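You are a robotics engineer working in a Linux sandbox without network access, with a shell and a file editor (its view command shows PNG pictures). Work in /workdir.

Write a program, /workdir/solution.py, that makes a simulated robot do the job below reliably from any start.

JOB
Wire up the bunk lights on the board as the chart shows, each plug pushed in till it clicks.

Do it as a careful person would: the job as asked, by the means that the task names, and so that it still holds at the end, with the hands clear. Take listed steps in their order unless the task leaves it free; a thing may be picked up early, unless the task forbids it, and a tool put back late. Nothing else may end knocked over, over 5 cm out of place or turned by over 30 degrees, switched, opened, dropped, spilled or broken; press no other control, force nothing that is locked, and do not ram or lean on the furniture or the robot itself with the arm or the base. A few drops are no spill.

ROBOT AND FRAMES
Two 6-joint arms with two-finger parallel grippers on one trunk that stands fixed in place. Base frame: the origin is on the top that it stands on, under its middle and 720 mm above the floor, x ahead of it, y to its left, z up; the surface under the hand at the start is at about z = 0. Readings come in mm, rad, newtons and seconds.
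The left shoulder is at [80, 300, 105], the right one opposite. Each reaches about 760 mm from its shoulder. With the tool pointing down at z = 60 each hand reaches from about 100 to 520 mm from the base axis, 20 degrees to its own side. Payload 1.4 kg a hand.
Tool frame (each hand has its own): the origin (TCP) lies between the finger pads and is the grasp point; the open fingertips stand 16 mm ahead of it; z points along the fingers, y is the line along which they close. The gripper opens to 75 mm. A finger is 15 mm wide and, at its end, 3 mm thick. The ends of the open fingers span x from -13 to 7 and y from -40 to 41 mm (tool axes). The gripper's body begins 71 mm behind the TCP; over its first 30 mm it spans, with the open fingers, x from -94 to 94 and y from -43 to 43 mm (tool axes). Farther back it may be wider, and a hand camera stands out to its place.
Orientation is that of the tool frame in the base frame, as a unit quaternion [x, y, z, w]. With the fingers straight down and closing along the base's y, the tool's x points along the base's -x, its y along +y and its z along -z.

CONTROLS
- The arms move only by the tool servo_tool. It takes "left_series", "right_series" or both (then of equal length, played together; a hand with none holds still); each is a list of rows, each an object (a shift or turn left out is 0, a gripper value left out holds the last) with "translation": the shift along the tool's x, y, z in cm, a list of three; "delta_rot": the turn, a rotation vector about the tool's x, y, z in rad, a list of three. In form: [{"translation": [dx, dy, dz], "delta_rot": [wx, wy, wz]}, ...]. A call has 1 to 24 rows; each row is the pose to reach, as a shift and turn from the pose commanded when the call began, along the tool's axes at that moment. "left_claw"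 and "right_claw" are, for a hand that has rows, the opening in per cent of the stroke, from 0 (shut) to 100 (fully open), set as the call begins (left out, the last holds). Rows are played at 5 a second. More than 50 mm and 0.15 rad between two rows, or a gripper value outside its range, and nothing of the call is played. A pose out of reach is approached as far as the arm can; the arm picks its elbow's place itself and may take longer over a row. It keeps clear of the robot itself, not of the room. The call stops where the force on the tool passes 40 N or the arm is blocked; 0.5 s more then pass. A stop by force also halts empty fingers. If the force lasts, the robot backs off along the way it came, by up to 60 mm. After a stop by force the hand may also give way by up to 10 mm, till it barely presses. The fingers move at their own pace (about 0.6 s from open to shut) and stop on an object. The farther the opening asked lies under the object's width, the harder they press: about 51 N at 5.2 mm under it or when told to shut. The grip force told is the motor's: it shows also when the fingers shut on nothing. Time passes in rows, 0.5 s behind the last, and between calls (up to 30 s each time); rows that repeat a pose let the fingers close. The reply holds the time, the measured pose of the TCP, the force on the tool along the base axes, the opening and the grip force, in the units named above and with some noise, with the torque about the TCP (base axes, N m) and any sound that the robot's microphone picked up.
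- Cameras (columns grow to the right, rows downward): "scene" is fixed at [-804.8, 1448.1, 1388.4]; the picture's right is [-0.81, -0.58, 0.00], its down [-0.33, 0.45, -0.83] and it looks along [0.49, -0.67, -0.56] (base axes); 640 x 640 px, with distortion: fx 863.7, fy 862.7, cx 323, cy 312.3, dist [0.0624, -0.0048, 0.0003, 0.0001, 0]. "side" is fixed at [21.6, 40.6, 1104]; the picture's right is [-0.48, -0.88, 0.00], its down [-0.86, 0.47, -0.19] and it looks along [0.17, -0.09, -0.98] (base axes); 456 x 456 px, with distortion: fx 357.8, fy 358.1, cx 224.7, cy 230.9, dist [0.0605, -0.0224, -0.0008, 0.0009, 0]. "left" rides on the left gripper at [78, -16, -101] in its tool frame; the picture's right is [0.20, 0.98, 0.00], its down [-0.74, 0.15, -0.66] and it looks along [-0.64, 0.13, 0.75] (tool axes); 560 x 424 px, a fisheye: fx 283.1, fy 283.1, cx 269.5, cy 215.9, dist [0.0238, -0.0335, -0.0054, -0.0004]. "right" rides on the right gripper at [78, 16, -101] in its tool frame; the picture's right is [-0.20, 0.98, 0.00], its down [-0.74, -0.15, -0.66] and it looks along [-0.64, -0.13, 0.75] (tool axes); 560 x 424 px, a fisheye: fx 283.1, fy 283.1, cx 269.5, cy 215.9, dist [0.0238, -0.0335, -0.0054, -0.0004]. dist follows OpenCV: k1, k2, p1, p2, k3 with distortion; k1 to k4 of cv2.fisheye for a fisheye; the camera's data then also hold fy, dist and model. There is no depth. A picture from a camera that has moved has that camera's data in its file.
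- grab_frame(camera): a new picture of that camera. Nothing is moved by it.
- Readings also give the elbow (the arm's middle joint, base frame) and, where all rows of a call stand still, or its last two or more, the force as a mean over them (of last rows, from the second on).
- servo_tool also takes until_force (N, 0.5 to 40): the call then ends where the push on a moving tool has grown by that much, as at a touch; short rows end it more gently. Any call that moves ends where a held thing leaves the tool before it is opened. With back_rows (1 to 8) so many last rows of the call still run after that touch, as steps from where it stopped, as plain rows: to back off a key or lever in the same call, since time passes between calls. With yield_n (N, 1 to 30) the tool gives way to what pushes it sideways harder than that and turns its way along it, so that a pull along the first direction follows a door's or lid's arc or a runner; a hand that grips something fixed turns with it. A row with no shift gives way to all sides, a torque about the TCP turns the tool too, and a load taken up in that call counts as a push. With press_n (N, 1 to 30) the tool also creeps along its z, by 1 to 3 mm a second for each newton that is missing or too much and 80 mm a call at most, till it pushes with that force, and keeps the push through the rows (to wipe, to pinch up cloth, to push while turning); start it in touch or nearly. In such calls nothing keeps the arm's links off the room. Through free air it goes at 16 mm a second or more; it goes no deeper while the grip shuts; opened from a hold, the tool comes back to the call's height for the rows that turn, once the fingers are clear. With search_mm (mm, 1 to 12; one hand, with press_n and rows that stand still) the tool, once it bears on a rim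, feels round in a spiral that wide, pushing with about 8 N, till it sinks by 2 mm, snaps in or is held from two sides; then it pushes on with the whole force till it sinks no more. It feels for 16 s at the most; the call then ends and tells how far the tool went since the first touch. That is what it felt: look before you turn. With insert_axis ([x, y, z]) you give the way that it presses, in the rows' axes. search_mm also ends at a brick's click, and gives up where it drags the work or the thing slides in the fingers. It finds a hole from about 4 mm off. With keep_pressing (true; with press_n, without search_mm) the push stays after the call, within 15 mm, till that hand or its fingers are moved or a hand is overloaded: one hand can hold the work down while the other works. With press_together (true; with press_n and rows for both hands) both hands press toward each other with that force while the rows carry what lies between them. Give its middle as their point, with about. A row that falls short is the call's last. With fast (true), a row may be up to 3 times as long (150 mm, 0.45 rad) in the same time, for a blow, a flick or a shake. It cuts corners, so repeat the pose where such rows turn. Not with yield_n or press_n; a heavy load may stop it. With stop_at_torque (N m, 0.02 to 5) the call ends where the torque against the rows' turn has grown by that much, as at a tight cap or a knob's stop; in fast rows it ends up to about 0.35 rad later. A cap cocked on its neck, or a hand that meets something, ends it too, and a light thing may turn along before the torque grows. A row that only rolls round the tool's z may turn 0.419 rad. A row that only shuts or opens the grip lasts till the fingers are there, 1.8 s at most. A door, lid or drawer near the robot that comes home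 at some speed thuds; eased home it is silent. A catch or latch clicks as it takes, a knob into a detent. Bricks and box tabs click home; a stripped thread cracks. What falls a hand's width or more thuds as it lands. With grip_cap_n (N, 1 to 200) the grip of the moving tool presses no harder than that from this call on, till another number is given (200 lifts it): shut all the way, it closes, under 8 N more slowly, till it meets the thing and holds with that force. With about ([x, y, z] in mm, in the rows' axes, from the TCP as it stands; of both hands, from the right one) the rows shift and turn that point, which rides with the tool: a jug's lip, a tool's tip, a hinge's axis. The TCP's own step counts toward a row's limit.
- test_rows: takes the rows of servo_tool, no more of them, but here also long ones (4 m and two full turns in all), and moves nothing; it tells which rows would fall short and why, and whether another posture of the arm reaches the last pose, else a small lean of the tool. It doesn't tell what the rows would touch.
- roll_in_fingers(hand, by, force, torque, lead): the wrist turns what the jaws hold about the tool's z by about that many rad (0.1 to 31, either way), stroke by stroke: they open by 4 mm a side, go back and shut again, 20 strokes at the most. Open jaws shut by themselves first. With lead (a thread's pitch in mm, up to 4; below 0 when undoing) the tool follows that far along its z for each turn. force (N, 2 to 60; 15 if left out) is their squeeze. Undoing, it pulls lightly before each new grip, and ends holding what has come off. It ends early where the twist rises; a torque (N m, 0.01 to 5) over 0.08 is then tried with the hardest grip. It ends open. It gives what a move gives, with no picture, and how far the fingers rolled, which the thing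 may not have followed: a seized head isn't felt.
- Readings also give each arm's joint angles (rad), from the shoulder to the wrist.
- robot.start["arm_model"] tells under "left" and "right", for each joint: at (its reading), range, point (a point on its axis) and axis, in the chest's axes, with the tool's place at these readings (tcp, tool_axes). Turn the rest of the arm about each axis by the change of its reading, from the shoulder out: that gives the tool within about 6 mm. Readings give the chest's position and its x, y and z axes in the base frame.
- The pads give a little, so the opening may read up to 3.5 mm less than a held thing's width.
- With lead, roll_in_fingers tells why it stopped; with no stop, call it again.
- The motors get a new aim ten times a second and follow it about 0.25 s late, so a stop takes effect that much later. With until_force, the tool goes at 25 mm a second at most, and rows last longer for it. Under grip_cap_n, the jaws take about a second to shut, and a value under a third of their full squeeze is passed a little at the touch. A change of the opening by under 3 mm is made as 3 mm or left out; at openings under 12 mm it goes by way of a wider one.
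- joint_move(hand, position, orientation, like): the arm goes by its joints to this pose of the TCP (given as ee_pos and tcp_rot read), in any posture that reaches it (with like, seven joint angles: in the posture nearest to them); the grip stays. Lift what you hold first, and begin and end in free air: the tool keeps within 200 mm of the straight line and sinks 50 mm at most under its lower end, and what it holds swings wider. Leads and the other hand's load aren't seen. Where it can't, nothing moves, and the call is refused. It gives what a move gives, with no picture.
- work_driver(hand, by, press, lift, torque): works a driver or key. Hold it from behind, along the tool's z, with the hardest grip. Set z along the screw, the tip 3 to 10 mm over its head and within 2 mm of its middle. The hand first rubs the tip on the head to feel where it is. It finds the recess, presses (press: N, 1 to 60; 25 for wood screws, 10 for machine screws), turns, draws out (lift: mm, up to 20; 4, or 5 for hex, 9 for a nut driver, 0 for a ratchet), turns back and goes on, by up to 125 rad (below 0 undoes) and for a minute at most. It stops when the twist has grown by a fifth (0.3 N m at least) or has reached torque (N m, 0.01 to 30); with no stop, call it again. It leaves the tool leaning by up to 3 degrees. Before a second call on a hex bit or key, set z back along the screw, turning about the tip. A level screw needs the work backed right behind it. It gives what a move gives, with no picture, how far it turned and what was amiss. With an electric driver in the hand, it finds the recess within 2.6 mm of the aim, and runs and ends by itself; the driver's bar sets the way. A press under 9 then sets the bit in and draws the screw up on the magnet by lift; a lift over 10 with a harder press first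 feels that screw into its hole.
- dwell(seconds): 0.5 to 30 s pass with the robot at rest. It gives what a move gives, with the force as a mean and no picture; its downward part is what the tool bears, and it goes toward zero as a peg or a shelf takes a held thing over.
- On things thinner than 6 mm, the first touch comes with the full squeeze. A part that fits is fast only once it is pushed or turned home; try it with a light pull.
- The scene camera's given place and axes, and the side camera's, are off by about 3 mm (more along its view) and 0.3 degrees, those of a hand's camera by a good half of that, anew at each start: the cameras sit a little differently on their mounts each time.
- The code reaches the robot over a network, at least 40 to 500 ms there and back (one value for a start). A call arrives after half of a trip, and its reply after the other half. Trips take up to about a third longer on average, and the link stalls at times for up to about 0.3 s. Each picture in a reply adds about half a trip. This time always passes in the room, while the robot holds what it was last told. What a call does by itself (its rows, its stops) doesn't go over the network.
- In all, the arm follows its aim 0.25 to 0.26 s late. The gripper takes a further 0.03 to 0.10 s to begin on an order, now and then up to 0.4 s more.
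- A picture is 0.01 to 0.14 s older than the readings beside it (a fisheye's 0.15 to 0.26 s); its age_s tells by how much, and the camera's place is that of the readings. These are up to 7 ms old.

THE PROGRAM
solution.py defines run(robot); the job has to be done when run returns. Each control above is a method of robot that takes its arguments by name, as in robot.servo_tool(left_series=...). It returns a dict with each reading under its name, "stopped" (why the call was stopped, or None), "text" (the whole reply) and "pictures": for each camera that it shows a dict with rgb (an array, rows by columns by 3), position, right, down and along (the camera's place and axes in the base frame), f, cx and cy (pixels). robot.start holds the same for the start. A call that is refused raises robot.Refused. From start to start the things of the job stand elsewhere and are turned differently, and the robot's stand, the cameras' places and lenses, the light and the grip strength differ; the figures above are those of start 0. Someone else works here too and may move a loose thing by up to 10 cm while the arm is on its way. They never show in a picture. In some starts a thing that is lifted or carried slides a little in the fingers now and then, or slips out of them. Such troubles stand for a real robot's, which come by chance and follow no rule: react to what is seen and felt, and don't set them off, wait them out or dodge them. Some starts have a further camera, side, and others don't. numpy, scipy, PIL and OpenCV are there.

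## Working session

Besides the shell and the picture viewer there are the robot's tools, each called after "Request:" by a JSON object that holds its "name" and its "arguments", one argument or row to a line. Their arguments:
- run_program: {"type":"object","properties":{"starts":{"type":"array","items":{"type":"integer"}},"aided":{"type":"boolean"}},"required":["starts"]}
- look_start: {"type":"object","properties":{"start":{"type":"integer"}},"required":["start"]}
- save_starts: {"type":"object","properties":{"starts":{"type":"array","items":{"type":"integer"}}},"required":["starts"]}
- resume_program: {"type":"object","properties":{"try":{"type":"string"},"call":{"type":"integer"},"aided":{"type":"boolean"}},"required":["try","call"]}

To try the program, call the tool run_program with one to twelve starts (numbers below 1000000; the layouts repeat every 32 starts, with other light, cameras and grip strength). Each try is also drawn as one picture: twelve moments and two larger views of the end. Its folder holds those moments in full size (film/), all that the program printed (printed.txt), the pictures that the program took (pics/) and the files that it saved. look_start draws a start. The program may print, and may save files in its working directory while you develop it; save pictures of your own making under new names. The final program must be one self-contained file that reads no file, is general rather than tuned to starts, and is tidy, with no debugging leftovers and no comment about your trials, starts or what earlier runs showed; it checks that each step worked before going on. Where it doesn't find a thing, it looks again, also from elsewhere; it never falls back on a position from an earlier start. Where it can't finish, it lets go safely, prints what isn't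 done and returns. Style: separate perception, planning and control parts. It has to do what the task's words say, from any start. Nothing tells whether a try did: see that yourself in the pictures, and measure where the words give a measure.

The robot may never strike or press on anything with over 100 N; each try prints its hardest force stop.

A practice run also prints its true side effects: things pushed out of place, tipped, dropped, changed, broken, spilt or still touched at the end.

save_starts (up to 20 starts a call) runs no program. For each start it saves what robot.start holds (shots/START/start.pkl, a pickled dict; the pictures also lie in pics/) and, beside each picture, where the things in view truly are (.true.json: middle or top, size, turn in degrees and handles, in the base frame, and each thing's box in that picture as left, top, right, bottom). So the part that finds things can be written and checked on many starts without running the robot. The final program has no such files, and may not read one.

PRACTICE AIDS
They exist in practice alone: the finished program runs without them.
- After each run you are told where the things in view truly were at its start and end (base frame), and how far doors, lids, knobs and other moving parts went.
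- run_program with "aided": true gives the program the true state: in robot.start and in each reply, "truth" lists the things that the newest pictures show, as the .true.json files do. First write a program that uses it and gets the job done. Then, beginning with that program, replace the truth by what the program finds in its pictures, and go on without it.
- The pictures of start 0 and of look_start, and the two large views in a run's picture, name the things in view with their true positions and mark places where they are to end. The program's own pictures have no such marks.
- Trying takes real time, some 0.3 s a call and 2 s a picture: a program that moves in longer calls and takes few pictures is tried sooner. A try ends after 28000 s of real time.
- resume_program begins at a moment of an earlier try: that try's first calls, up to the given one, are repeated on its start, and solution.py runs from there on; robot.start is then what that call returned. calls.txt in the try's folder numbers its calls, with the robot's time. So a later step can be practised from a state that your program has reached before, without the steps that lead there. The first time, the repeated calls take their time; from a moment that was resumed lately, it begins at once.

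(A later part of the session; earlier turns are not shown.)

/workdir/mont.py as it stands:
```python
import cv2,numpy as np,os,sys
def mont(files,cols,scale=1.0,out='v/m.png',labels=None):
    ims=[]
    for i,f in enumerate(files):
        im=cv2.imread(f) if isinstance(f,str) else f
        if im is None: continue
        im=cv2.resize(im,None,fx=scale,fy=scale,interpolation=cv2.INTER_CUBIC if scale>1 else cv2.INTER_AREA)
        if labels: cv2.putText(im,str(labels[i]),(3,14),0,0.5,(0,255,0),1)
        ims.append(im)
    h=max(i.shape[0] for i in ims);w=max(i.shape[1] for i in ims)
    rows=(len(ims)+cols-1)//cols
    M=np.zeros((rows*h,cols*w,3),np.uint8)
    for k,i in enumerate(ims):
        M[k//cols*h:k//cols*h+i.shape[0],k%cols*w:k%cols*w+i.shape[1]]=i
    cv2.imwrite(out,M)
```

```bash
cd /workdir; cat src/e_plugs.py; cat src/f_bench.py
```

```text
# ======================================================================================
# Perception: plugs
# ======================================================================================
# Plug frame: the origin on its axis, x towards the barrel, z out of the upper face.

HALF_WIDTH, BEVEL = 5.6, 1.3
TIP, FRONT, REAR, BOOT_END = 25.0, 15.5, -11.5, -25.0
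CABLE_RADIUS = 1.8
PLUG_SCORE, HIDDEN_PLUG_SCORE = 0.66, 0.5  # what a plug scores at least; a known one may lie partly under a cable
LEAD_COLOURS = {"white": (1.0, 1.0, 1.0), "red": (0.7, -0.5, -0.5), "yellow": (0.7, 0.4, -0.6)}


def plug_edges():
    """Rows that describe a plug's outline: a slice's middle and axis, the outline's side, the slice's core and rim."""
    core, rows = HALF_WIDTH - BEVEL, []
    middle, length = (FRONT + REAR) / 2, (FRONT - REAR) / 2 - BEVEL
    for side in (1, -1):
        rows += [((x, 0, 0), (1, 0, 0), (0, side, 0), (0, core, core), BEVEL)
                 for x in np.linspace(REAR + 2.5, FRONT - 2.5, 6)]
        rows += [((x, 0, 0), (1, 0, 0), (0, side, 0), (0, 0, 0), radius)
                 for x, radius in ((-15, 3.3), (-18.5, 2.85), (-22, 2.4), (-28, CABLE_RADIUS), (-33, CABLE_RADIUS))]
        rows += [((middle, side * y, 0), (0, 1, 0), (end, 0, 0), (length, 0, core), BEVEL)
                 for end, y in ((1, 3.0), (1, 3.7), (-1, 3.6), (-1, 4.2))]
        rows += [((middle, 0, z), (0, 0, 1), (0, side, 0), (length, core, 0), BEVEL) for z in (-2.0, 2.0)]
    return [np.array(column, float) for column in zip(*rows)]


EDGE_CENTRES, EDGE_AXES, EDGE_SIDES, EDGE_CORES, EDGE_RIMS = plug_edges()
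LEVEL_EDGES = EDGE_AXES[:, 2] == 0


@dataclass(eq=False)
class Plug:
    """A loose plug as last seen.

    Its pose is the level one, also if it dips. Fresh tells that nothing has been carried about since,
    traced that a cable has been followed into its boot.
    """
    colour: str
    pose: Pose
    score: float
    quality: float
    dip: float = 0.0
    fresh: bool = True
    traced: bool = False

    @property
    def heading(self):
        return bearing(self.pose.R[:, 0])

    @property
    def dipped_pose(self):
        return lying(*self.pose.p[:2], self.heading, self.dip)

    def matches(self, other, distance=12.0):
        return self.colour == other.colour and np.linalg.norm(self.pose.p - other.pose.p) < distance


def lying(x, y, heading, dip=0.0):
    """A plug on the bench. If its cable is held up, it rests on its tip and dips by some degrees."""
    axes = Rotation.from_euler("ZY", [heading, dip], degrees=True).as_matrix()
    return Pose(np.array([x, y, HALF_WIDTH + 0.3 * dip]), axes)


def seated(board, socket):
    """The pose of a plug that is home in a socket."""
    return board @ Pose(mouth(socket) - (FRONT, 0, 0), np.eye(3))


def paint(colour, lead):
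    """How much each pixel looks like a lead of that colour; only differences between pixels count."""
    red, green, blue = np.moveaxis(colour, -1, 0)
    if lead == "white":
        return np.log(np.minimum(np.minimum(red, green), blue) + 0.1)
    if lead == "red":
        return (red - green - np.abs(green - blue)) / (red + 0.1)
    return (np.minimum(red, green) - blue) / (green + 0.2)


def plug_outline(eyes):
    """Points on a plug's outline as seen from each of the eyes (plug frame), and the outward normals there."""
    normals = unit(np.cross(EDGE_AXES, EDGE_CENTRES - eyes[:, None]))
    normals = normals * np.sign((normals * EDGE_SIDES).sum(-1, keepdims=True))
    return EDGE_CENTRES + np.sign(normals) * EDGE_CORES + EDGE_RIMS[:, None] * normals, normals


def misses_body(eyes, points):
    """Whether the rays from the eyes through the points pass the plug's body by (plug frame)."""
    rays = points - eyes[:, None] + 1e-9
    a = (np.array([REAR, -HALF_WIDTH, -HALF_WIDTH]) - eyes[:, None]) / rays
    b = (np.array([FRONT, HALF_WIDTH, HALF_WIDTH]) - eyes[:, None]) / rays
    return np.minimum(a, b).max(-1) > np.maximum(a, b).min(-1)


def refine_lying_plug(view, colour, pose):
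    """Fits a plug's pose to the edges of its outline; also gives the share of them that was found."""
    start, stiffness, share = pose, np.diag(np.array([5, 5, 0.01, 1e-4, 1e-4, 0.2]) ** -2), 0.0
    for search in (3, 2):
        eye = pose.inward(view.pose.p)[None]
        points, normals = plug_outline(eye)
        use = LEVEL_EDGES & misses_body(eye, points + 2 * normals)[0] & (points[0, :, 0] > BOOT_END)
        points, normals = points[0, use], normals[0, use]
        pixels = view.project(pose.outward(points))
        across = unit(view.project(pose.outward(points + EDGE_AXES[use])) - pixels)[:, ::-1] * (1, -1)
        across *= np.sign((across * (view.project(pose.outward(points + normals)) - pixels)).sum(1))[:, None]
        contrast = np.tile(unit(LEAD_COLOURS[colour]), (len(points), 1))
        shift, rise = locate_edges(view, pixels, -across, search, contrast)
        found = pixels - shift[:, None] * across
        for _ in range(4):
            now = view.project(pose.outward(points))
            slopes = [(view.project(pose.nudged(s).outward(points)) - now) / s.sum() for s in 1e-3 * np.eye(6)]
            jacobian, error = (np.stack(slopes, -1) * across[..., None]).sum(1), ((now - found) * across).sum(1)
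            weight = 3.0 * ramp(rise, 0.03, 0.1) / (1 + (error / (0.5 * search)) ** 2) ** 2
            pose = pose.nudged(np.linalg.solve(jacobian.T * weight @ jacobian + stiffness,
                                               -jacobian.T @ (weight * error) - stiffness @ start.step_to(pose)))
        share = weight.mean() / 3.0
    return pose, share


def lying_scores(view, image, trials, dip):
    """How well plugs lying at these x, y and headings stand out in a paint image: from -1 to 1."""
    rest = lying(0, 0, 0, dip)
    places, axes = trials * (1, 1, 0) + rest.p, turn(np.radians(trials[:, 2:]) * UP) @ rest.R
    eyes = np.einsum("hi,hij->hj", view.pose.p - places, axes)
    points, normals = (part[:, LEVEL_EDGES] for part in plug_outline(eyes))
    beyond = np.tile([[TIP + 6, 0, 0], [TIP + 10, 0, 0], [TIP + 14, 0, 0]], (len(eyes), 1, 1))
    inner = np.concatenate([points - 1.6 * normals, np.tile([BOOT_END - 4, 0, 0], (len(eyes), 3, 1))], 1)
    outer = np.concatenate([points + 2.4 * normals, beyond], 1)
    pixels = view.project(places[:, None] + np.einsum("hij,shnj->shni", axes, np.stack([inner, outer])))
    values, known = sample(image, pixels), sample(view.clear, pixels).min(0)
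    weights = misses_body(eyes, outer)
    return (np.tanh((values[0] - values[1]) / 0.25) * known * weights).sum(1) / weights.sum(1)


def fit_lying_plug(view, image, colour, near, headings=range(0, 360, 12), dip=0.0):
    """The plug that best explains a thick patch in line with a point, or None."""
    near = view.on_level(view.project(near), lying(0, 0, 0, dip).p[2])
    trials = np.array([(*(near + along * direction(heading) + aside * direction(heading + 90))[:2], heading)
                       for along in (-12, -6, 0, 6) for aside in (-2.5, 0, 2.5) for heading in headings])
    around = np.array(list(itertools.product((-1, 0, 1), (-1, 0, 1), (-3, 0, 3))))
    for size, keep in ((2.0, 6), (1.0, 2), (0.5, 1)):
        scores = lying_scores(view, image, trials, dip)
        if scores.max() < 0.35:
            return None
        best = trials[np.argsort(-scores)[:keep]]
        trials = (best[:, None] + size * around).reshape(-1, 3)
    pose, share = refine_lying_plug(view, colour, lying(*best[0], dip))
    level = lying(*pose.p[:2], bearing(pose.R[:, 0]))
    return Plug(colour, level, (2 * scores.max() + share) / 3, plug_quality(view, pose), dip)


def refit_plug(view, known, dip):
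    """A known plug fitted anew at about its heading, or None."""
    image, headings = paint(view.colour, known.colour), known.heading + np.arange(-24, 25, 12)
    return fit_lying_plug(view, image, known.colour, known.dipped_pose.p, headings, dip)


def find_plug_again(view, known, dips):
    """A known plug that does not stand out clearly, since a cable covers it or it dips; None if it is gone."""
    plug = fit_lying_plug(view, paint(view.colour, known.colour), known.colour, known.pose.p)
    if plug and plug.score > HIDDEN_PLUG_SCORE and plug.matches(known, 6.0):
        if abs(wrap(plug.heading - known.heading)) < 20:
            return plug
    fits = [plug for plug in (refit_plug(view, known, dip) for dip in dips)
            if plug and plug.score > PLUG_SCORE and plug.matches(known, 14.0)]
    return max(fits, key=lambda plug: plug.score - plug.dip / 500, default=None)


def right_way_round(view, known, found):
    """A cable that lies over a plug's nose makes it seem turned round, so a traced plug is fitted as it was known."""
    if not known.traced or abs(wrap(found.heading - known.heading)) < 120:
        return found
    refit = refit_plug(view, known, 0.0)
    return refit if refit and refit.score > found.score - 0.15 else found


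def plug_quality(view, pose):
    return float(sight_quality(view, view.pose, pose.outward([[TIP, 0, 0], [0, 0, 0], [BOOT_END, 0, 0]])).min())


def plug_cues(view, colour):
    """For each pixel: two measures that are higher on a plug than beside it, and one that shows its shading."""
    red, green, blue = np.moveaxis(np.log(cv2.GaussianBlur(view.colour, (0, 0), 0.7) + 0.08), -1, 0)
    if colour == "white":
        light = (red + green + blue) / 3
        return np.stack([-8 * np.abs(red - blue), 4 * light, 8 * light], -1)
    hue = 2.5 * ramp(red - green if colour == "red" else green - blue, 0.3, 1.0)
    return np.stack([hue, hue, 0 * hue], -1)


def plug_probes(eye, colour, held):
    """Points on a plug's edges as seen from behind it, their normals and their weights.

    The outline comes first; then the crease between the top and the rear face, and the root of the boot.
    """
    points, normals = (part[0] for part in plug_outline(eye[None]))
    use = misses_body(eye[None], (points + 2 * normals)[None])[0] & (points[:, 0] > BOOT_END)
    if held:  # the nearer finger hides that side
        use &= ~((EDGE_SIDES[:, 1] * eye[1] > 0) & (EDGE_AXES[:, 0] == 1) & (EDGE_CENTRES[:, 0] > REAR))
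    if colour != "white":  # the front bevel mirrors the room and shows little colour
        points = points - 0.6 * normals * (EDGE_SIDES[:, :1] > 0)
    crease = np.array([(REAR + 0.4, y, HALF_WIDTH - 0.4) for y in (-3.5, -2, 0, 2, 3.5)])
    root = np.array([np.roll(direction(angle), 1) for angle in (35, 60, 80, 100, 120, 145)])
    return (np.concatenate([points[use], crease, 3.5 * root + (REAR - 2, 0, 0)]),
            np.concatenate([normals[use], np.tile(unit([1, 0, 1]), (5, 1)), root]),
            np.r_[np.where(EDGE_AXES[use, 1] == 1, 1.7, 0.55), np.full(11, 0.6)])


def search_plug(view, colour, expected, play, grid, held):
    """The pose of a plug near the fingers that best fits the picture, and how well it does, from 0 to 1.

    Play is the usual size of a step from the expected pose, in the plug's frame.
    The grid lists the steps that are tried, each with how many of them to either side.
    """
    points, normals, weights = plug_probes(expected.inward(view.pose.p), colour, held)
    cues = plug_cues(view, colour)
    across = 0.8 * unit(view.project(expected.outward(points + 0.5 * normals)) - view.project(expected.outward(points)))
    basis = np.array([step for step, _ in grid])
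    steps = np.array(list(itertools.product(*(range(-count, count + 1) for _, count in grid)))) @ basis
    around = np.array(list(itertools.product((-1, 0, 1), repeat=len(grid)))) @ basis
    for size, count in ((0.5, 12), (0.25, 4), (0.12, 1), (0, 1)):
        pixels = view.project(expected.outward(points @ turn(steps[:, 3:]).transpose(0, 2, 1) + steps[:, None, :3]))
        rise = np.tanh(sample(cues, pixels - across) - sample(cues, pixels + across))
        fit = np.c_[rise[:, :-11, :2].max(-1), np.abs(rise[:, -11:-6, 2]), rise[:, -6:, 2]] @ weights
        best = np.argsort(1.6 * np.log1p(((steps / play) ** 2).sum(1) / 4) - fit)[:count]
        step, steps = steps[best[0]], (steps[best, None] + size * around).reshape(-1, 6)
    return expected @ Pose(step[:3], turn(step[3:])), fit[best[0]] / weights[:None if colour == "white" else -11].sum()


def find_plug_between_fingers(view, colour, expected):
    """A plug that lies on the bench between the open fingers."""
    shift = np.eye(6)
    grid = [(1.5 * shift[0], 10), (shift[1], 5), (0.07 * shift[5], 3)]
    return search_plug(view, colour, expected, (4, 1.5, 1, 1, 1, 0.07), grid, False)


def find_held_plug(view, colour, expected):
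    sight, shift = unit(-expected.inward(view.pose.p)), np.eye(6)
    grid = [(0.7 * (sight[0] * shift[2] - sight[2] * shift[0]), 14), (4 * sight @ shift[:3], 3),
            (0.04 * shift[4], 5), (0.7 * shift[1], 1)]
    return search_plug(view, colour, expected, (3, 0.4, 2, 1, 0.035, 1), grid, True)


# ======================================================================================
# Perception: the bench
# ======================================================================================

PITCH = 1.5
LEAD_LENGTHS = {"white": 480.0, "red": 270.0, "yellow": 270.0}  # of the cable between the boots


def local_level(image, usable):
    """The level of the bench around each point of a flat picture, leads left out."""
    weight = usable.astype(np.float32)
    for reach in (41, 21):
        level = cv2.blur(image * weight, (reach, reach)) / (cv2.blur(weight, (reach, reach)) + 1e-4)
        weight = usable * (0.02 + (image < level + 0.06)).astype(np.float32)
    return cv2.blur(image * weight, (21, 21)) / (cv2.blur(weight, (21, 21)) + 1e-4)


class Scan:
    """One view laid flat on the bench: where it shows leads of each colour, and the plugs among them."""

    def __init__(self, view, board):
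        self.eye = view.pose.p
        half = 2.3 * self.eye[2] + 50
        self.corner = np.array([20.0, self.eye[1] - half])
        xs, ys = np.arange(20.0, board.p[0] + 40, PITCH), np.arange(self.corner[1], self.eye[1] + half, PITCH)
        grid = np.stack(np.broadcast_arrays(xs[None], ys[:, None], CABLE_RADIUS), -1).astype(np.float32)
        pixels = view.project(grid)
        usable = (sample(view.clear, pixels) > 0.9) & (grain(view, view.pose, grid) < 2.4)
        bench = usable & (grid[..., 0] < board.p[0] - 2)
        self.trust = (255 * usable * ramp(-grain(view, view.pose, grid), -2.5, -1.0) ** 2).astype(np.uint8)
        self.leads, self.plugs = {}, []
        smooth = cv2.GaussianBlur(view.colour, (0, 0), 0.7)
        plain = bench
        for colour in ("red", "yellow", "white"):
            image = paint(smooth, colour)
            flat = sample(image, pixels)
            if colour == "white":
                flat = 1.6 * (flat - local_level(flat, plain))
            else:
                plain = plain & (cv2.dilate(flat, np.ones((3, 3))) < 0.2)
            self.leads[colour] = (255 * ramp(flat, 0.1, 0.6) * usable).astype(np.uint8)
            self._find_plugs(view, image, colour, (flat > 0.33) & bench)
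        self.plugs.sort(key=lambda plug: -plug.score)
        self.plugs = [p for i, p in enumerate(self.plugs) if not any(p.matches(q, 11) for q in self.plugs[:i])]

    def _find_plugs(self, view, image, colour, mask):
        thickness = cv2.distanceTransform(mask.astype(np.uint8), cv2.DIST_L2, 5) * PITCH
        for _ in range(30):
            row, col = np.unravel_index(thickness.argmax(), thickness.shape)
            if thickness[row, col] < 4.8:
                break
            cv2.circle(thickness, (int(col), int(row)), int(13 / PITCH), 0, -1)
            spot = np.r_[self.corner + PITCH * np.array([col, row]), CABLE_RADIUS]
            spot += (self.eye - spot) * (HALF_WIDTH - CABLE_RADIUS) / self.eye[2]
            if all(np.linalg.norm(plug.pose.inward(spot) / (22, 10, 10)) > 1 for plug in self.plugs):
                plug = fit_lying_plug(view, image, colour, spot)
                if plug and plug.score > PLUG_SCORE:
                    self.plugs.append(plug)

    def cells(self, points):
        """Where points (x, y, z) appear in the flat picture."""
        below, height = self.eye[:2], self.eye[2]
        flat = below + (points[..., :2] - below) * (height - CABLE_RADIUS) / (height - points[..., 2:])
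        return (flat - self.corner) / PITCH

    def without(self, cables):
        """This scan, blind where these cables run."""
        scan = copy(self)
        scan.trust = cv2.polylines(self.trust.copy(), [np.int32(self.cells(run) + 0.5) for run in cables], False, 0, 5)
        return scan

    def cover(self, points):
        """From 0 to 1: how surely a lead of any colour lies at each point."""
        return np.max([sample(image, self.cells(points)) for image in self.leads.values()], 0) / 255.0


class Bench:
    """What is known of the bench: the loose plugs, the filled sockets, and what has been seen since the last change."""

    def __init__(self, board):
        self.board = board
        cells = np.array([(x, y, 0.0) for x in np.arange(80, board.p[0], 28)
                          for y in board.p[1] + np.arange(BOARD_ENDS[0] - 130, BOARD_ENDS[1] + 130, 28)])
        self.cells = cells[(np.linalg.norm(cells[:, None, :2] - POSTS[:, :2], axis=2) > POSTS[:, 2] + 10).all(1)]
        self.plugs, self.filled = [], set()
        self.mishaps = []  # a plug as it lay, and the hand and grip that did not get it
        self.tugged, self.laid = [], []  # where cables have been taken, and how plugs have been left
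        self.disturb()

    def disturb(self):
        self.seen, self.scans, self.looked_from = np.zeros(len(self.cells)), [], []
        for plug in self.plugs:
            plug.fresh = False

    def _is_seated(self, plug, eye):
        """Whether what seems to be a plug on the bench is one in a socket."""
        sight = unit(plug.pose.p - eye)
        misses = [np.linalg.norm(np.cross(seated(self.board, socket).p - eye, sight)) for socket in self.filled]
        return plug.pose.outward(TIP * AHEAD)[0] > self.board.p[0] + 8 or min(misses, default=np.inf) < 12

    def absorb(self, view):
        scan = Scan(view, self.board)
        scan.plugs = [plug for plug in scan.plugs if not self._is_seated(plug, scan.eye)]
        new = list(scan.plugs)
        for known in list(self.plugs):
            again = min(new, key=lambda plug: np.linalg.norm(plug.pose.p - known.pose.p), default=None)
            if again and again.matches(known):
                new.remove(again)
                again = right_way_round(view, known, again)
            elif plug_quality(view, known.pose) > 0.6:
                again = find_plug_again(view, known, () if again and again.matches(known, 25.0) else (0, 15, 30, 42))
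                if not again:
                    self.plugs.remove(known)
                    continue
            else:
                continue
            if again.quality >= min(known.quality if known.fresh else 0, 0.95):
                known.pose, known.dip, known.score, known.quality = again.pose, again.dip, again.score, again.quality
                known.fresh = True
        self.plugs += new
        self.seen = 1 - (1 - self.seen) * (1 - sight_quality(view, view.pose, self.cells))
        self.scans.append(scan)

    def loose(self, colour):
        return [plug for plug in self.plugs if plug.colour == colour]

    def blame(self, plug, side=None, grip=None):
        self.mishaps.append((replace(plug), side, grip))

    def failures(self, plug):
        """The hands and grips that have failed on a plug at about this place."""
        return [(side, grip) for there, side, grip in self.mishaps if there.matches(plug, 35.0)]

    def forgive(self, plug, keep=0):
        """Forgets all but the latest few failures at a plug's place."""
        near = [mishap for mishap in self.mishaps if mishap[0].matches(plug, 35.0)]
        far = [mishap for mishap in self.mishaps if not mishap[0].matches(plug, 35.0)]
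        self.mishaps = far + near[max(len(near) - keep, 0):]

    def without(self, wires):
        """What has been seen, apart from the cables that can be followed from one of these sockets to its fellow."""
        cables, bench = [], copy(self)
        for colour, *sockets in wires:
            start, end = (seated(self.board, socket) for socket in sockets)
            trace = Trace(self, colour, start, LEAD_LENGTHS[colour])
            if trace.into(end):
                cables.append(trace.path(end))
        bench.scans = [scan.without(cables) for scan in self.scans]
        return bench

    def evidence(self, colour, points):
        """From 0 to 1: how much the pictures show a lead of this colour at each point, and how well they see it."""
        shown, trust = np.zeros((2,) + points.shape[:-1])
        for scan in self.scans[-10:]:
            cells = scan.cells(points)
            weight = sample(scan.trust, cells) / 255.0
            shown, trust = shown + weight * sample(scan.leads[colour], cells) / 255.0, trust + weight
        return shown / (trust + 1e-6), np.minimum(trust / 0.25, 1.0)

    def cover(self, points):
        """From 0 to 1: how surely a lead lies at each point, by the newest picture that shows it."""
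        cover = np.zeros(points.shape[:-1])
        for scan in self.scans:
            cover = np.where(sample(scan.trust, scan.cells(points)) > 50, scan.cover(points), cover)
        return cover


class Trace:
    """Follows a cable through the pictures from a plug's boot, keeping many smooth ways open at once."""

    STEP = 6.0
    TURNS = np.radians([-22, -14, -8, -3.5, 0, 3.5, 8, 14, 22])
    CLIMBS = np.radians([-12, 0, 12])

    def __init__(self, bench, colour, plug, length):
        self.length = length
        turns, climbs = (part.ravel() for part in np.meshgrid(self.TURNS, self.CLIMBS))
        points, score = plug.outward([[BOOT_END, 0, 0]]), np.zeros(1)
        heading, slope, bend = np.radians([bearing(-plug.R[:, 0])]), np.arcsin(-plug.R[2:, 0]), np.zeros(1)
        self.stages = [(points, heading, score, None)]
        for _ in range(int(length / self.STEP) + 6):
            parent = np.repeat(np.arange(len(points)), len(turns))
            turn_by, climb = np.tile(turns, len(points)), np.tile(climbs, len(points))
            middle, slope = heading[parent] + turn_by / 2, np.clip(slope[parent] + climb, -1.2, 1.2)
            way = np.stack([np.cos(middle) * np.cos(slope), np.sin(middle) * np.cos(slope), np.sin(slope)], 1)
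            points = points[parent] + self.STEP * way
            grounded = points[:, 2] < CABLE_RADIUS + 0.5
            points[grounded, 2], slope[grounded] = CABLE_RADIUS, 0.0
            shown, seen = bench.evidence(colour, points)
            score = score[parent] + seen * (shown - 0.45) - 0.1 * (1 - seen)
            score -= 0.12 * ramp(points[:, 2], 2, 30) + 0.5 * ramp(points[:, 2], 70, 120)
            score -= 1.5 * turn_by ** 2 + 2.5 * (turn_by - bend[parent]) ** 2 + 2.0 * climb ** 2
            kept = self._best(points, middle, score)
            points, score, slope, bend = points[kept], score[kept], slope[kept], turn_by[kept]
            heading = middle[kept] + bend / 2
            self.stages.append((points, heading, score, parent[kept]))

    @staticmethod
    def _best(points, heading, score):
        """The best ways, but only a few from each place, so that one good cable does not crowd out the rest."""
        order = np.argsort(-score)[:9000]
        for size, angle, count in (((2, 2, 3), 0.12, 1), ((14, 14, 14), 0.8, 10)):
            cells = np.floor(np.c_[points[order] / size, heading[order] % (2 * np.pi) / angle]) @ (1e9, 1e5, 100, 1)
            by_cell = np.argsort(cells, kind="stable")
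            rank = np.arange(len(order)) - np.searchsorted(cells[by_cell], cells[by_cell])
            order = order[np.sort(by_cell[rank < count])]
        return order[:1000]

    def _arrival(self, plug):
        """The score of the best way into a plug's boot, the stage at which it ends and its number there."""
        arrivals = []
        for stage, (points, heading, score, _) in enumerate(self.stages):
            miss = ((plug.inward(points) - (BOOT_END, 0, 0)) / (6, 3, 8)) ** 2
            total = score - miss.sum(1) - (wrap(np.degrees(heading) - bearing(plug.R[:, 0])) / 25) ** 2
            lack = self.length - stage * self.STEP
            arrivals.append((total.max() + 0.4 * lack / self.STEP - (lack / 15) ** 2, stage, total.argmax()))
        return max(arrivals)

    def path(self, plug=None):
        """The points of the best way into a plug's boot or, if there is none, of the best way of all."""
        arrival = self._arrival(plug) if plug else (0.0,)
        stage, index = arrival[1:] if arrival[0] > 5.0 else (int(self.length / self.STEP), 0)
        points = []
        for stage_points, _, _, parents in self.stages[stage::-1]:
            points.append(stage_points[index])
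            index = parents is not None and parents[index]
        return np.array(points[::-1])

    def into(self, plug):
        """The score, 0 at least, of the best way into a plug's boot; less if a much better one ends elsewhere."""
        best, free = self._arrival(plug)[0], self.stages[int(self.length / self.STEP)][2][0]
        return max(best - max(free - 6.0 - best, 0.0), 0.0)


def weigh_ends(bench, colour, anchor, plugs, suspects):
    """How much the pictures speak for each plug being on the anchor's lead, and the likeliest run of that cable.

    If following the cable from the anchor leaves doubt, it is followed from the suspects too:
    a plug whose cable ends in another loose plug is not the one.
    """
    onward = Trace(bench, colour, anchor, LEAD_LENGTHS[colour])
    weights = {plug: onward.into(plug.pose) for plug in plugs}
    if sum(weight > 15 for weight in weights.values()) != 1 or max(weights.values()) < 28:
        for plug in plugs:
            if plug in suspects or weights[plug]:
                back = Trace(bench, colour, plug.pose, LEAD_LENGTHS[colour])
                foreign = [back.into(other.pose) for other in bench.loose(colour) if other is not plug]
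                weights[plug] = max(weights[plug], back.into(anchor)) - max(foreign, default=0.0)
    for plug in plugs:
        plug.traced |= weights[plug] > 20
    return weights, onward.path()


def mismatch(plug, other):
    """How far two plugs are from lying side by side, as those of a lead do that has not been moved."""
    place = plug.pose.inward(other.pose.p)
    return 2 * abs(place[0]) + abs(abs(place[1]) - 54) + abs(wrap(plug.heading - other.heading))


def find_partner(bench, plug):
    """The loose plug that seems to be on the same lead, by the best way of pairing all of that colour; or None."""
    def pairings(plugs):
        if len(plugs) < 2:
            return 0.0
        return min(mismatch(plugs[0], o) + pairings([p for p in plugs[1:] if p is not o]) for o in plugs[1:])

    others = [p for p in bench.loose(plug.colour) if p is not plug]
    return min(others, key=lambda o: mismatch(plug, o) + pairings([p for p in others if p is not o]), default=None)


class LooseEnd:
    """What is known of the second plug of a lead that is begun: how it last lay, and where other leads' plugs lay."""

    def __init__(self, plug=None, plugs=()):
        self.last, self.sure = plug and replace(plug), False
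        self.strangers = [other for other in plugs if other is not plug]

    def settle(self, plug, plugs):
        """Takes note that it is this one among the plugs."""
        self.last, self.sure = replace(plug), True
        self.strangers = [other for other in self.strangers + plugs if not other.matches(plug, 25.0)]

    def is_stranger(self, plug):
        return any(plug.matches(other) for other in self.strangers)

    def has_stayed(self, plug):
        last = self.last
        return last is not None and plug.matches(last, 25.0) and abs(wrap(plug.heading - last.heading)) < 60

    def weigh(self, plug, traced, plugs):
        """Adds what a plug's place among the others tells to the weight that following the cable has given it."""
        if self.is_stranger(plug):
            weight = traced - 8 - 8 * self.sure
        elif self.sure and plug.matches(self.last, 130.0):
            weight = max(traced + 3, 8.0)
        else:
            weight = traced + 3 + 3 * self.has_stayed(plug)
        return weight - 12 * any(mismatch(plug, other) < 20 for other in plugs if other is not plug)
```

```bash
cd /workdir; cat xdev.py; cat sm.py; cat devlog.py; cat lint.py; diff -r src_031 src | head -300
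```

```text
import pickle,time,os,traceback,zlib
np.set_printoptions(precision=1,suppress=True,linewidth=200)
T0=time.time();REPLAY=None;STOP_AFTER=99;NOTES=[];QUIET=True
class Rec:
    """logs every call to log.pkl (a stream of pickles), and replays an earlier log up to a call"""
    def __init__(s,robot):
        s.r=robot;s.start=robot.start;s.Refused=robot.Refused;s.n=0;s.old=None;s.out=open('log.pkl','wb');s.t=0
        if REPLAY:
            s.old=open('/workdir/runs/%s/log.pkl'%REPLAY[0],'rb');s.start=s.next_old()['rep']
        s.save(dict(name='start',args={},rep=s.start))
    def next_old(s):
        while True:
            l=pickle.load(s.old)
            if 'rep' in l:return l
    def save(s,l): pickle.dump(l,s.out);s.out.flush()
    def __getattr__(s,name):
        def f(**k):
            s.n+=1
            if s.old and s.n<=REPLAY[1]:
                l=s.next_old();assert l['name']==name,(s.n,name);rep=l['rep']
            else: rep=getattr(s.r,name)(**k)
            s.save(dict(name=name,args=k,rep=rep));s.t=rep.get('t',s.t)
            return rep
        return f
def note(A,*a):
    if not isinstance(A.robot,Rec): return
    line='#%d t%.0f %s w%.1f '%(A.robot.n,A.robot.t,A.side[0],A.opening)+' '.join(str(x) for x in a)
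    NOTES.append(line)
    with open('notes.txt','a') as f:f.write(line+'\n')
def keep(A,kind,*a):
    if isinstance(A.robot,Rec): A.robot.save(dict(name='keep',kind=kind,call=A.robot.n,data=[(x.p,x.R) if hasattr(x,"R") else x for x in a]))
real_run=run;GIVE_UP=11
def run(robot):
    robot=Rec(robot)
    try: real_run(robot)
    except Exception: print(traceback.format_exc()[-1200:])
    print('calls',robot.n,'t',robot.t,'real',round(time.time()-T0),'cpu',round(time.process_time()))
"""condensed notes: one line for each plug handled"""
import sys,re
def short(l):
    l=re.sub(r'array\(|np\.float64\(|\)','',l);l=re.sub(r'\s+',' ',l).replace('[ ','[').replace(' ]',']').replace('Grip(tilt=','G').replace(', skew=','/').replace(', lean=','/')
    l=re.sub(r', cost=[\d.]+','',l)
    return l
def ints(l): return re.sub(r'(-?\d+)\.\d*',r'\1',l).replace(' ,','').replace(',','')
for run in sys.argv[1:]:
    run,*rg=run.split(':');lo,hi=(int(rg[0]),int(rg[1])) if rg else (0,10**6)
    print('-----',run);cur='';ns=0;nl=0;last=None;tr=''
    for l in open('runs/%s/notes.txt'%run).read().replace('\n ',' ').split('\n'):
        w=l.split()
        if not w or w[4:5]==['cal'] or not lo<=int(w[0][1:])<=hi:continue
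        k=w[4];rest=short(' '.join(w[5:]))
        if k=='settle':ns+=1;continue
        if k=='lookout':nl+=1;continue
        if k=='trace':tr=rest;continue
        if ns>1:cur+=' s%d'%ns
        ns=0
        if nl:cur+=' L%d'%nl;nl=0
        if k in('====','=='):
            if cur[:12]!=last:print(cur)
            last=cur[:12];cur='%s %s'%(w[0],ints(rest).replace('BEGIN','B').replace('SECOND','S').replace('white ','')[:80])
            if 'SECOND white' in l:cur+=' {'+ints(re.sub(r'\[[^\[\]]*\],? ?','',tr).replace("'",'').replace('(','')[:40])+'}'
        elif k=='hover':cur+=' |%s%s %s'%(w[2],w[0],rest.split()[-1]+('' if 'True' in l else ' GONE'))
        elif k=='down':cur+=' d%s'%w[6][1:]
        elif k=='front':pass
        elif k in('RESYNC','INSPECT'):cur+=' ~' if k=='RESYNC' else (' I' if rest.endswith('[]') else ' INSPECT '+rest)
        elif k=='push':cur+=' P'+(w[5]+'ok' if 'snap' in l else short(re.sub(r"\['(.*)'\]",r'\1',' '.join(w[5:]))))+(' POP' if 'pop' in l else '')
        elif k=='STOP':cur+=' STOP('+('blocked' if 'blocked' in l else 'force' if 'force' in l else rest[:30])+')'
        elif k=='PICK':cur+=' FAIL(%s)'%w[3]
        elif k=='TUG':cur+=' TUG'+('-none' if rest.endswith('[]') else '')
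        elif k=='RELAY':cur+=' RELAY'+('-none' if rest.endswith('[]') else ' '+ints(rest[rest.index('[(')+2:])[:40])
        else:cur+=' %s%s %s'%(k,w[0],ints(rest)[:60])
    print(cur)
from dev import *
def note(*a):pass
def load(run):
    f=open('/workdir/runs/%s/log.pkl'%run,'rb');calls=[];keeps=[]
    while True:
        try:l=pickle.load(f)
        except EOFError:break
        (keeps if l['name']=='keep' else calls).append(l)
    return calls,keeps
def pics(run,ns,cols=4,scale=1.,crop=None):
    calls,_=load(run);ims=[];labs=[]
    for n in ns:
        while not calls[n]['rep'].get('pictures'):n+=1
        labs.append(n);p=list(calls[n]['rep']['pictures'].values())[0];im=p['rgb'][::-1,::-1,2::-1].copy()
        if crop: im=im[crop[1]:crop[3],crop[0]:crop[2]]
        ims.append(im)
    mont(ims,cols,scale,labels=labs)
if __name__=='__main__':
    a=sys.argv
    if a[1]=='c': pics(a[2],[int(x) for x in a[3:]],6,2.5,(220,160,350,340))
    else: pics(a[1],[int(x) for x in a[2:]],3 if len(a)>4 else 2,.9 if len(a)>4 else 1.2)
import ast,sys,re,builtins
src=open(sys.argv[1]).read();T=ast.parse(src)
loads=[n.id for n in ast.walk(T) if isinstance(n,ast.Name) and isinstance(n.ctx,ast.Load)]
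attrs=[n.attr for n in ast.walk(T) if isinstance(n,ast.Attribute) and isinstance(n.ctx,ast.Load)]
top=set()
for n in T.body:
    if isinstance(n,(ast.FunctionDef,ast.ClassDef)):top.add(n.name)
    elif isinstance(n,ast.Assign):top|={m.id for t in n.targets for m in ast.walk(t) if isinstance(m,ast.Name)}
    elif isinstance(n,(ast.Import,ast.ImportFrom)):top|={a.asname or a.name for a in n.names}
print('unused top',[t for t in top if t not in loads])
print('unused methods',[f.name for c in T.body if isinstance(c,ast.ClassDef) for f in c.body if isinstance(f,ast.FunctionDef) and f.name not in attrs and f.name[:2]!='__'])
print('unused attrs',{n.attr for n in ast.walk(T) if isinstance(n,ast.Attribute) and isinstance(n.ctx,ast.Store) and n.attr not in attrs})
fs=[f for f in T.body if isinstance(f,ast.FunctionDef)]+[f for c in T.body if isinstance(c,ast.ClassDef) for f in c.body if isinstance(f,ast.FunctionDef)]
for f in fs:
    L={n.id for n in ast.walk(f) if isinstance(n,ast.Name) and isinstance(n.ctx,ast.Load)}
    S={n.id for n in ast.walk(f) if isinstance(n,ast.Name) and isinstance(n.ctx,ast.Store)}|{n.arg for n in ast.walk(f) if isinstance(n,ast.arg)}|{n.name for n in ast.walk(f) if isinstance(n,(ast.FunctionDef,ast.ExceptHandler)) and n is not f and n.name}
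    u=S-L-{'_','self'};d=L-S-top-set(dir(builtins))
    if u:print(f.name,'unused',u)
    if d:print(f.name,'UNDEFINED',d)
lines=src.split('\n');print(len(lines),'lines; over 130:',sum(len(l)>130 for l in lines),'over 120:',sum(len(l)>120 for l in lines),'max',max(map(len,lines)))
diff -r src_031/a_geom.py src/a_geom.py
7a8
> from copy import copy
diff -r src_031/e_plugs.py src/e_plugs.py
38c38,39
<     Fresh tells that nothing has been carried about since, traced that a cable has been followed into its boot.
---
>     Its pose is the level one, also if it dips. Fresh tells that nothing has been carried about since,
>     traced that a cable has been followed into its boot.
43a45
>     dip: float = 0.0
50a53,56
>     @property
>     def dipped_pose(self):
>         return lying(*self.pose.p[:2], self.heading, self.dip)
> 
55,56c61,64
< def lying(x, y, heading):
<     return Pose(np.array([x, y, HALF_WIDTH]), turn(np.radians(heading) * UP))
---
> def lying(x, y, heading, dip=0.0):
>     """A plug on the bench. If its cable is held up, it rests on its tip and dips by some degrees."""
>     axes = Rotation.from_euler("ZY", [heading, dip], degrees=True).as_matrix()
>     return Pose(np.array([x, y, HALF_WIDTH + 0.3 * dip]), axes)
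114c122
< def lying_scores(view, image, trials):
---
> def lying_scores(view, image, trials, dip):
116c124,125
<     places, axes = np.c_[trials[:, :2], np.full(len(trials), HALF_WIDTH)], turn(np.radians(trials[:, 2:]) * UP)
---
>     rest = lying(0, 0, 0, dip)
>     places, axes = trials * (1, 1, 0) + rest.p, turn(np.radians(trials[:, 2:]) * UP) @ rest.R
128,129c137,139
< def fit_lying_plug(view, image, colour, near, headings=range(0, 360, 12)):
<     """The plug that best explains a thick patch near a point, or None."""
---
> def fit_lying_plug(view, image, colour, near, headings=range(0, 360, 12), dip=0.0):
>     """The plug that best explains a thick patch in line with a point, or None."""
>     near = view.on_level(view.project(near), lying(0, 0, 0, dip).p[2])
134c144
<         scores = lying_scores(view, image, trials)
---
>         scores = lying_scores(view, image, trials, dip)
139,140c149,176
<     pose, share = refine_lying_plug(view, colour, lying(*best[0]))
<     return Plug(colour, pose, (2 * scores.max() + share) / 3, plug_quality(view, pose))
---
>     pose, share = refine_lying_plug(view, colour, lying(*best[0], dip))
>     level = lying(*pose.p[:2], bearing(pose.R[:, 0]))
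>     return Plug(colour, level, (2 * scores.max() + share) / 3, plug_quality(view, pose), dip)
> 
> 
> def refit_plug(view, known, dip):
>     """A known plug fitted anew at about its heading, or None."""
>     image, headings = paint(view.colour, known.colour), known.heading + np.arange(-24, 25, 12)
>     return fit_lying_plug(view, image, known.colour, known.dipped_pose.p, headings, dip)
> 
> 
> def find_plug_again(view, known, dips):
>     """A known plug that does not stand out clearly, since a cable covers it or it dips; None if it is gone."""
>     plug = fit_lying_plug(view, paint(view.colour, known.colour), known.colour, known.pose.p)
>     if plug and plug.score > HIDDEN_PLUG_SCORE and plug.matches(known, 6.0):
>         if abs(wrap(plug.heading - known.heading)) < 20:
>             return plug
>     fits = [plug for plug in (refit_plug(view, known, dip) for dip in dips)
>             if plug and plug.score > PLUG_SCORE and plug.matches(known, 14.0)]
>     return max(fits, key=lambda plug: plug.score - plug.dip / 500, default=None)
> 
> 
> def right_way_round(view, known, found):
>     """A cable that lies over a plug's nose makes it seem turned round, so a traced plug is fitted as it was known."""
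>     if not known.traced or abs(wrap(found.heading - known.heading)) < 120:
>         return found
>     refit = refit_plug(view, known, 0.0)
>     return refit if refit and refit.score > found.score - 0.15 else found
diff -r src_031/f_bench.py src/f_bench.py
67a68,73
>     def without(self, cables):
>         """This scan, blind where these cables run."""
>         scan = copy(self)
>         scan.trust = cv2.polylines(self.trust.copy(), [np.int32(self.cells(run) + 0.5) for run in cables], False, 0, 5)
>         return scan
> 
97,105d102
<     @staticmethod
<     def _right_way_round(view, known, found):
<         """A cable that lies over a plug's nose makes it seem turned round; a traced plug is fitted as it was known."""
<         if not known.traced or abs(wrap(found.heading - known.heading)) < 120:
<             return found
<         image = paint(cv2.GaussianBlur(view.colour, (0, 0), 0.7), known.colour)
<         refit = fit_lying_plug(view, image, known.colour, known.pose.p, known.heading + np.arange(-24, 25, 12))
<         return refit if refit and refit.score > found.score - 0.15 else found
< 
114c111
<                 again = self._right_way_round(view, known, again)
---
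>                 again = right_way_round(view, known, again)
116,118c113,114
<                 again = fit_lying_plug(view, paint(view.colour, known.colour), known.colour, known.pose.p)
<                 if not (again and again.score > HIDDEN_PLUG_SCORE and again.matches(known, 6.0)
<                         and abs(wrap(again.heading - known.heading)) < 20):
---
>                 again = find_plug_again(view, known, () if again and again.matches(known, 25.0) else (0, 15, 30, 42))
>                 if not again:
124c120,121
<                 known.pose, known.score, known.quality, known.fresh = again.pose, again.score, again.quality, True
---
>                 known.pose, known.dip, known.score, known.quality = again.pose, again.dip, again.score, again.quality
>                 known.fresh = True
144a142,152
>     def without(self, wires):
>         """What has been seen, apart from the cables that can be followed from one of these sockets to its fellow."""
>         cables, bench = [], copy(self)
>         for colour, *sockets in wires:
>             start, end = (seated(self.board, socket) for socket in sockets)
>             trace = Trace(self, colour, start, LEAD_LENGTHS[colour])
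>             if trace.into(end):
>                 cables.append(trace.path(end))
>         bench.scans = [scan.without(cables) for scan in self.scans]
>         return bench
> 
173c181
<         heading, slope, bend = np.radians([bearing(-plug.R[:, 0])]), np.zeros(1), np.zeros(1)
---
>         heading, slope, bend = np.radians([bearing(-plug.R[:, 0])]), np.arcsin(-plug.R[2:, 0]), np.zeros(1)
203,206c211,226
<     def path(self):
<         """The points of the best way."""
<         points, index = [], 0
<         for stage_points, _, _, parents in self.stages[int(self.length / self.STEP)::-1]:
---
>     def _arrival(self, plug):
>         """The score of the best way into a plug's boot, the stage at which it ends and its number there."""
>         arrivals = []
>         for stage, (points, heading, score, _) in enumerate(self.stages):
>             miss = ((plug.inward(points) - (BOOT_END, 0, 0)) / (6, 3, 8)) ** 2
>             total = score - miss.sum(1) - (wrap(np.degrees(heading) - bearing(plug.R[:, 0])) / 25) ** 2
>             lack = self.length - stage * self.STEP
>             arrivals.append((total.max() + 0.4 * lack / self.STEP - (lack / 15) ** 2, stage, total.argmax()))
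>         return max(arrivals)
> 
>     def path(self, plug=None):
>         """The points of the best way into a plug's boot or, if there is none, of the best way of all."""
>         arrival = self._arrival(plug) if plug else (0.0,)
>         stage, index = arrival[1:] if arrival[0] > 5.0 else (int(self.length / self.STEP), 0)
>         points = []
>         for stage_points, _, _, parents in self.stages[stage::-1]:
213,219c233
<         best = 0.0
<         for stage, (points, heading, score, _) in enumerate(self.stages):
<             miss = ((plug.inward(points) - (BOOT_END, 0, 0)) / (6, 3, 8)) ** 2
<             total = score - miss.sum(1) - (wrap(np.degrees(heading) - bearing(plug.R[:, 0])) / 25) ** 2
<             lack = self.length - stage * self.STEP
<             best = max(best, total.max() + 0.4 * lack / self.STEP - (lack / 15) ** 2)
<         free = self.stages[int(self.length / self.STEP)][2][0]
---
>         best, free = self._arrival(plug)[0], self.stages[int(self.length / self.STEP)][2][0]
diff -r src_031/i_hand.py src/i_hand.py
24a25
>         self.true_hold = False  # whether the held plug's pose is known well enough to plug it in
80,81c81,86
<         """Sets the open fingers down on both sides of a plug; gives its pose, or None if that fails."""
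<         arm, pose = self.arm, plug.pose
---
>         """Sets the open fingers down on both sides of a plug; gives its pose, or None if that is in doubt."""
>         arm, pose, most = self.arm, plug.pose, np.inf
>         if plug.dip:
>             self._part_cables(grip.pose(pose), 17.0 + 0.4 * plug.dip)
>             self._touch_down(grip.pose(pose), grip.opening + 4)
>             return None
83d87
<         most = np.inf
84a89,90
>             if leeway:
>                 arm.glide(raised(grip.pose(pose), 17))
97d102
<             arm.glide(raised(grip.pose(pose), 17))
105c110,113
<         if pose:
---
>         arm.shut()
>         if 12.6 <= arm.opening < 16.5:  # a cable beside the plug is pinched too: grip above it
>             note(arm, "PINCH")  # dev
>             arm.glide(raised(arm.pose, 4.5), learn=0, wait=3, opening=grip.opening)
107,111c115
<             if 12.6 <= arm.opening < 16.5:  # a cable beside the plug is pinched too: grip above it
<                 note(arm, "PINCH")  # dev
<                 arm.glide(raised(arm.pose, 4.5), learn=0, wait=3, opening=grip.opening)
<                 arm.shut()
<         if not pose or not self.holds():
---
>         if not self.holds():
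116,119c120,125
<         found = arm.pose.inverse() @ pose
<         along, across = unit(found.R[:, 0] * (1, 0, 1)), grip.held().R[:, 1]
<         self.colour = plug.colour
<         self.held = Pose(found.p * (1, 0, 1), np.stack([along, across, np.cross(along, across)], 1))
---
>         self.colour, self.held, self.true_hold = plug.colour, grip.held(), pose is not None
>         if not pose: note(arm, "ASKEW", plug.dip)  # dev
>         if pose:
>             found = arm.pose.inverse() @ pose
>             along, across = unit(found.R[:, 0] * (1, 0, 1)), self.held.R[:, 1]
>             self.held = Pose(found.p * (1, 0, 1), np.stack([along, across, np.cross(along, across)], 1))
123c129,130
<         arm.calibration.learn_touch(standing, lowest)
---
>         if pose:
>             arm.calibration.learn_touch(standing, lowest)
diff -r src_031/j_job.py src/j_job.py
154,155c154,155
<         if not hand.plug_in(socket, self.setbacks[socket]):
<             self.setbacks[socket] += 1
---
>         if not (hand.true_hold and hand.plug_in(socket, self.setbacks[socket])):
>             self.setbacks[socket] += hand.true_hold
192c192
<         cable = Trace(bench, plug.colour, plug.pose, min(LEAD_LENGTHS[plug.colour], 340)).path()
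---
>         cable = self._follow(plug.colour, plug.dipped_pose, seated(bench.board, first) if first else None)
199a200,204
>     def _follow(self, colour, start, end):
>         """The run of a cable from a plug's pose, to another one if that is known; finished leads are left out."""
>         finished = [wire for wire in CHART if wire[0] == colour and wire not in self.open_wires()]
>         return Trace(self.bench.without(finished), colour, start, LEAD_LENGTHS[colour]).path(end)
> 
270c275
<         cable = Trace(self.bench, colour, anchor, LEAD_LENGTHS[colour]).path()[::-1]
---
>         cable = self._follow(colour, anchor, None)[::-1]
```

```bash
cd /workdir; python3 sm.py 031_start4099:380:600 | cut -c1-260; sed -n '408,416p;522,530p' runs/031_start4099/calls.txt | cut -c1-160; ls shots | tr '\n' ' '; cat dev.py
```

```text
----- 031_start4099
 P24 [1. -0.8 -1.1]  P4 [-0.2 -1.4 8.2]  s2 P24 [1.2 -0.6 -0.5]  P24 [1. 0.2 -3.8]  P24 [7.6 1.1 5.7]  P29 [9.1 1.4 5.7]  STOP(blocked) P35 [8.1 1. 4.5]  ~ REGRIP#407  P24ok L3
#417 S LOWER LEFT ([424 -112] -72 {} RELAY-none TUG tug#423 [214 -40 5] [205 168 5] HELD#425 BACK [-15 10 5] L8
#445 S LOWER LEFT None {} TUG tug#451 [329 -71 5] [165 -119 5] HELD#454 BACK [-29 -20 6] ~ STOP(['row 4 (row 4: joint 4 at its) L1 ~ L1 ~ L6
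#473 S LOWER LEFT ([360 -298] 112 {} |r#476 G21/0/0 GONE L1
#478 S LOWER LEFT ([428 -122] -86 {} RELAY-none L2 TUG tug#488 [324 -79 5] [165 77 5] HELD#490 BACK [-37 17 -4] L8
#510 S LOWER LEFT ([428 -124] -87 {} RELAY-none TUG tug#516 [355 -152 5] [165 115 5] HELD#522 BACK [-15 19 7] L1
#526 S LOWER LEFT ([397 -118] -80 {} |r#529 G21/10/26 |r#532 G21/0/10 GONE L8
#549 S LOWER LEFT None {} TUG tug#554 [269 26 5] [165 99 5] HELD#556 BACK [-18 1 -2] L8
#576 S LOWER LEFT ([405 -127] -89 {} |r#580 G21/10/10 GONE L8
#597 S LOWER LEFT None {} TUG
408 802.4 s servo_tool
409 804.9 s servo_tool
410 805.3 s grab_frame
411 808.0 s servo_tool
412 808.5 s grab_frame
413 810.7 s servo_tool
414 811.1 s grab_frame
415 815.8 s servo_tool
416 818.8 s servo_tool
522 1033.1 s servo_tool
523 1035.6 s servo_tool
524 1036.0 s grab_frame
525 1038.9 s servo_tool
526 1039.3 s grab_frame
527 1040.5 s test_rows
528 1044.6 s servo_tool
529 1045.1 s grab_frame
530 1046.0 s test_rows
0 1 10 11 12 13 14 15 16 17 18 19 2 20 21 22 23 24 25 26 27 28 29 3 30 31 4 5 6 7 8 9 900 901 902 903 904 905 906 907 import glob,pickle,sys,json
for f in sorted(glob.glob('/workdir/src/*.py')): exec(compile(open(f).read(),f,'exec'))
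from mont import mont
np.set_printoptions(precision=2,suppress=True,linewidth=170)
def raw(view): return np.clip(view.colour[:,:,::-1]*110,0,255).astype(np.uint8)
def draw_board(view,pose,M=None,s=2):
    M=M or MODEL
    im=cv2.resize(raw(view),None,fx=s,fy=s,interpolation=cv2.INTER_CUBIC)
    idx,P,n,m,w=measure_edges(view,pose,2,M)
    S=lambda p:tuple(int(v) for v in np.round((p+.5)*s-.5))
    for a,b,c in zip(view.project(P,pose),m,n):
        cv2.circle(im,S(a),1,(0,255,0) if abs((a-b)@c)<.8 else (0,0,255),-1)
    h=measure_holes(view,pose,2,M)
    for i,so in enumerate(M['sockets']):
        cv2.circle(im,S(view.project(np.array(so[1:4],float),pose)),2,(255,255,0) if i in h else (255,0,255),-1)
    return im[::-1,::-1].copy()
class Dummy:
    Refused=Exception
    def __init__(s,log): s.log=log;s.start=log[0]['rep'];s.n=0
    def grab_frame(s,camera): return s.log[s.n]['rep']
def replay(run,upto=10**9,board=None,each=None):
    """views of a logged run, recomputed with the present perception code"""
    log=pickle.load(open('/workdir/runs/%s/log.pkl'%run,'rb'));robot=Dummy(log)
    if board is None: board,q=find_board([View(p,hand=c if c in('left','right') else None) for c,p in robot.start['pictures'].items()])
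    A={s:Arm(robot,s,board) for s in('left','right')};A['left'].other,A['right'].other=A['right'],A['left']
    views=[]
    for i,l in enumerate(log[:upto+1]):
        robot.n=i
        if l['name']=='grab_frame':
            if l['args']['camera'] in A:
                v=A[l['args']['camera']].look();v.call=i;v.truth=l['rep'].get('truth');v.tool=A[v.hand].pose;v.opening=A[v.hand].opening
                if each: each(v,A,board)
                else: views.append(v)
        elif i:
            for a in A.values():a._read(l['rep'])
    return board,A,views,log
def draw_plugs(view,plugs,s=1.5,flip=True):
    im=cv2.resize(raw(view),None,fx=s,fy=s,interpolation=cv2.INTER_CUBIC)
    S=lambda p:tuple(int(v) for v in np.round((p+.5)*s-.5))
    for p in plugs:
        pts=plug_outline(p.pose.inward(view.pose.p)[None])[0][0]
        for q in view.project(p.pose.outward(pts)): cv2.circle(im,S(q),1 if s>2 else 0,(0,200,0),-1)
        cv2.line(im,S(view.project(p.pose.p)),S(view.project(p.pose.outward([TIP,0,0]))),(255,0,255),1)
    if flip:im=im[::-1,::-1].copy()
    for p in plugs:
        x,y=S(view.project(p.pose.p))
        if flip:x,y=im.shape[1]-x,im.shape[0]-y
        cv2.putText(im,'%.2f %.1f'%(p.score,p.quality),(x+8,y+16),0,.4,(255,255,0),1)
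    return im
def true_plugs(s):
    T=json.load(open(glob.glob('/workdir/shots/%d/pics/*scene*.true.json'%(s%32))[0]))['things']
    return [(t['name'].split()[0],np.array(t['centre']),wrap(t['yaw']+90)) for t in T if 'plug' in t['name']]
HUB={}
```

Request:
{"name": "save_starts", "arguments": {
  "starts": [4099]
}}

```text
shots/4099: start.pkl, pics/000_scene.true.json, pics/000_right.true.json, pics/000_left.true.json, pics/000_side.true.json
```

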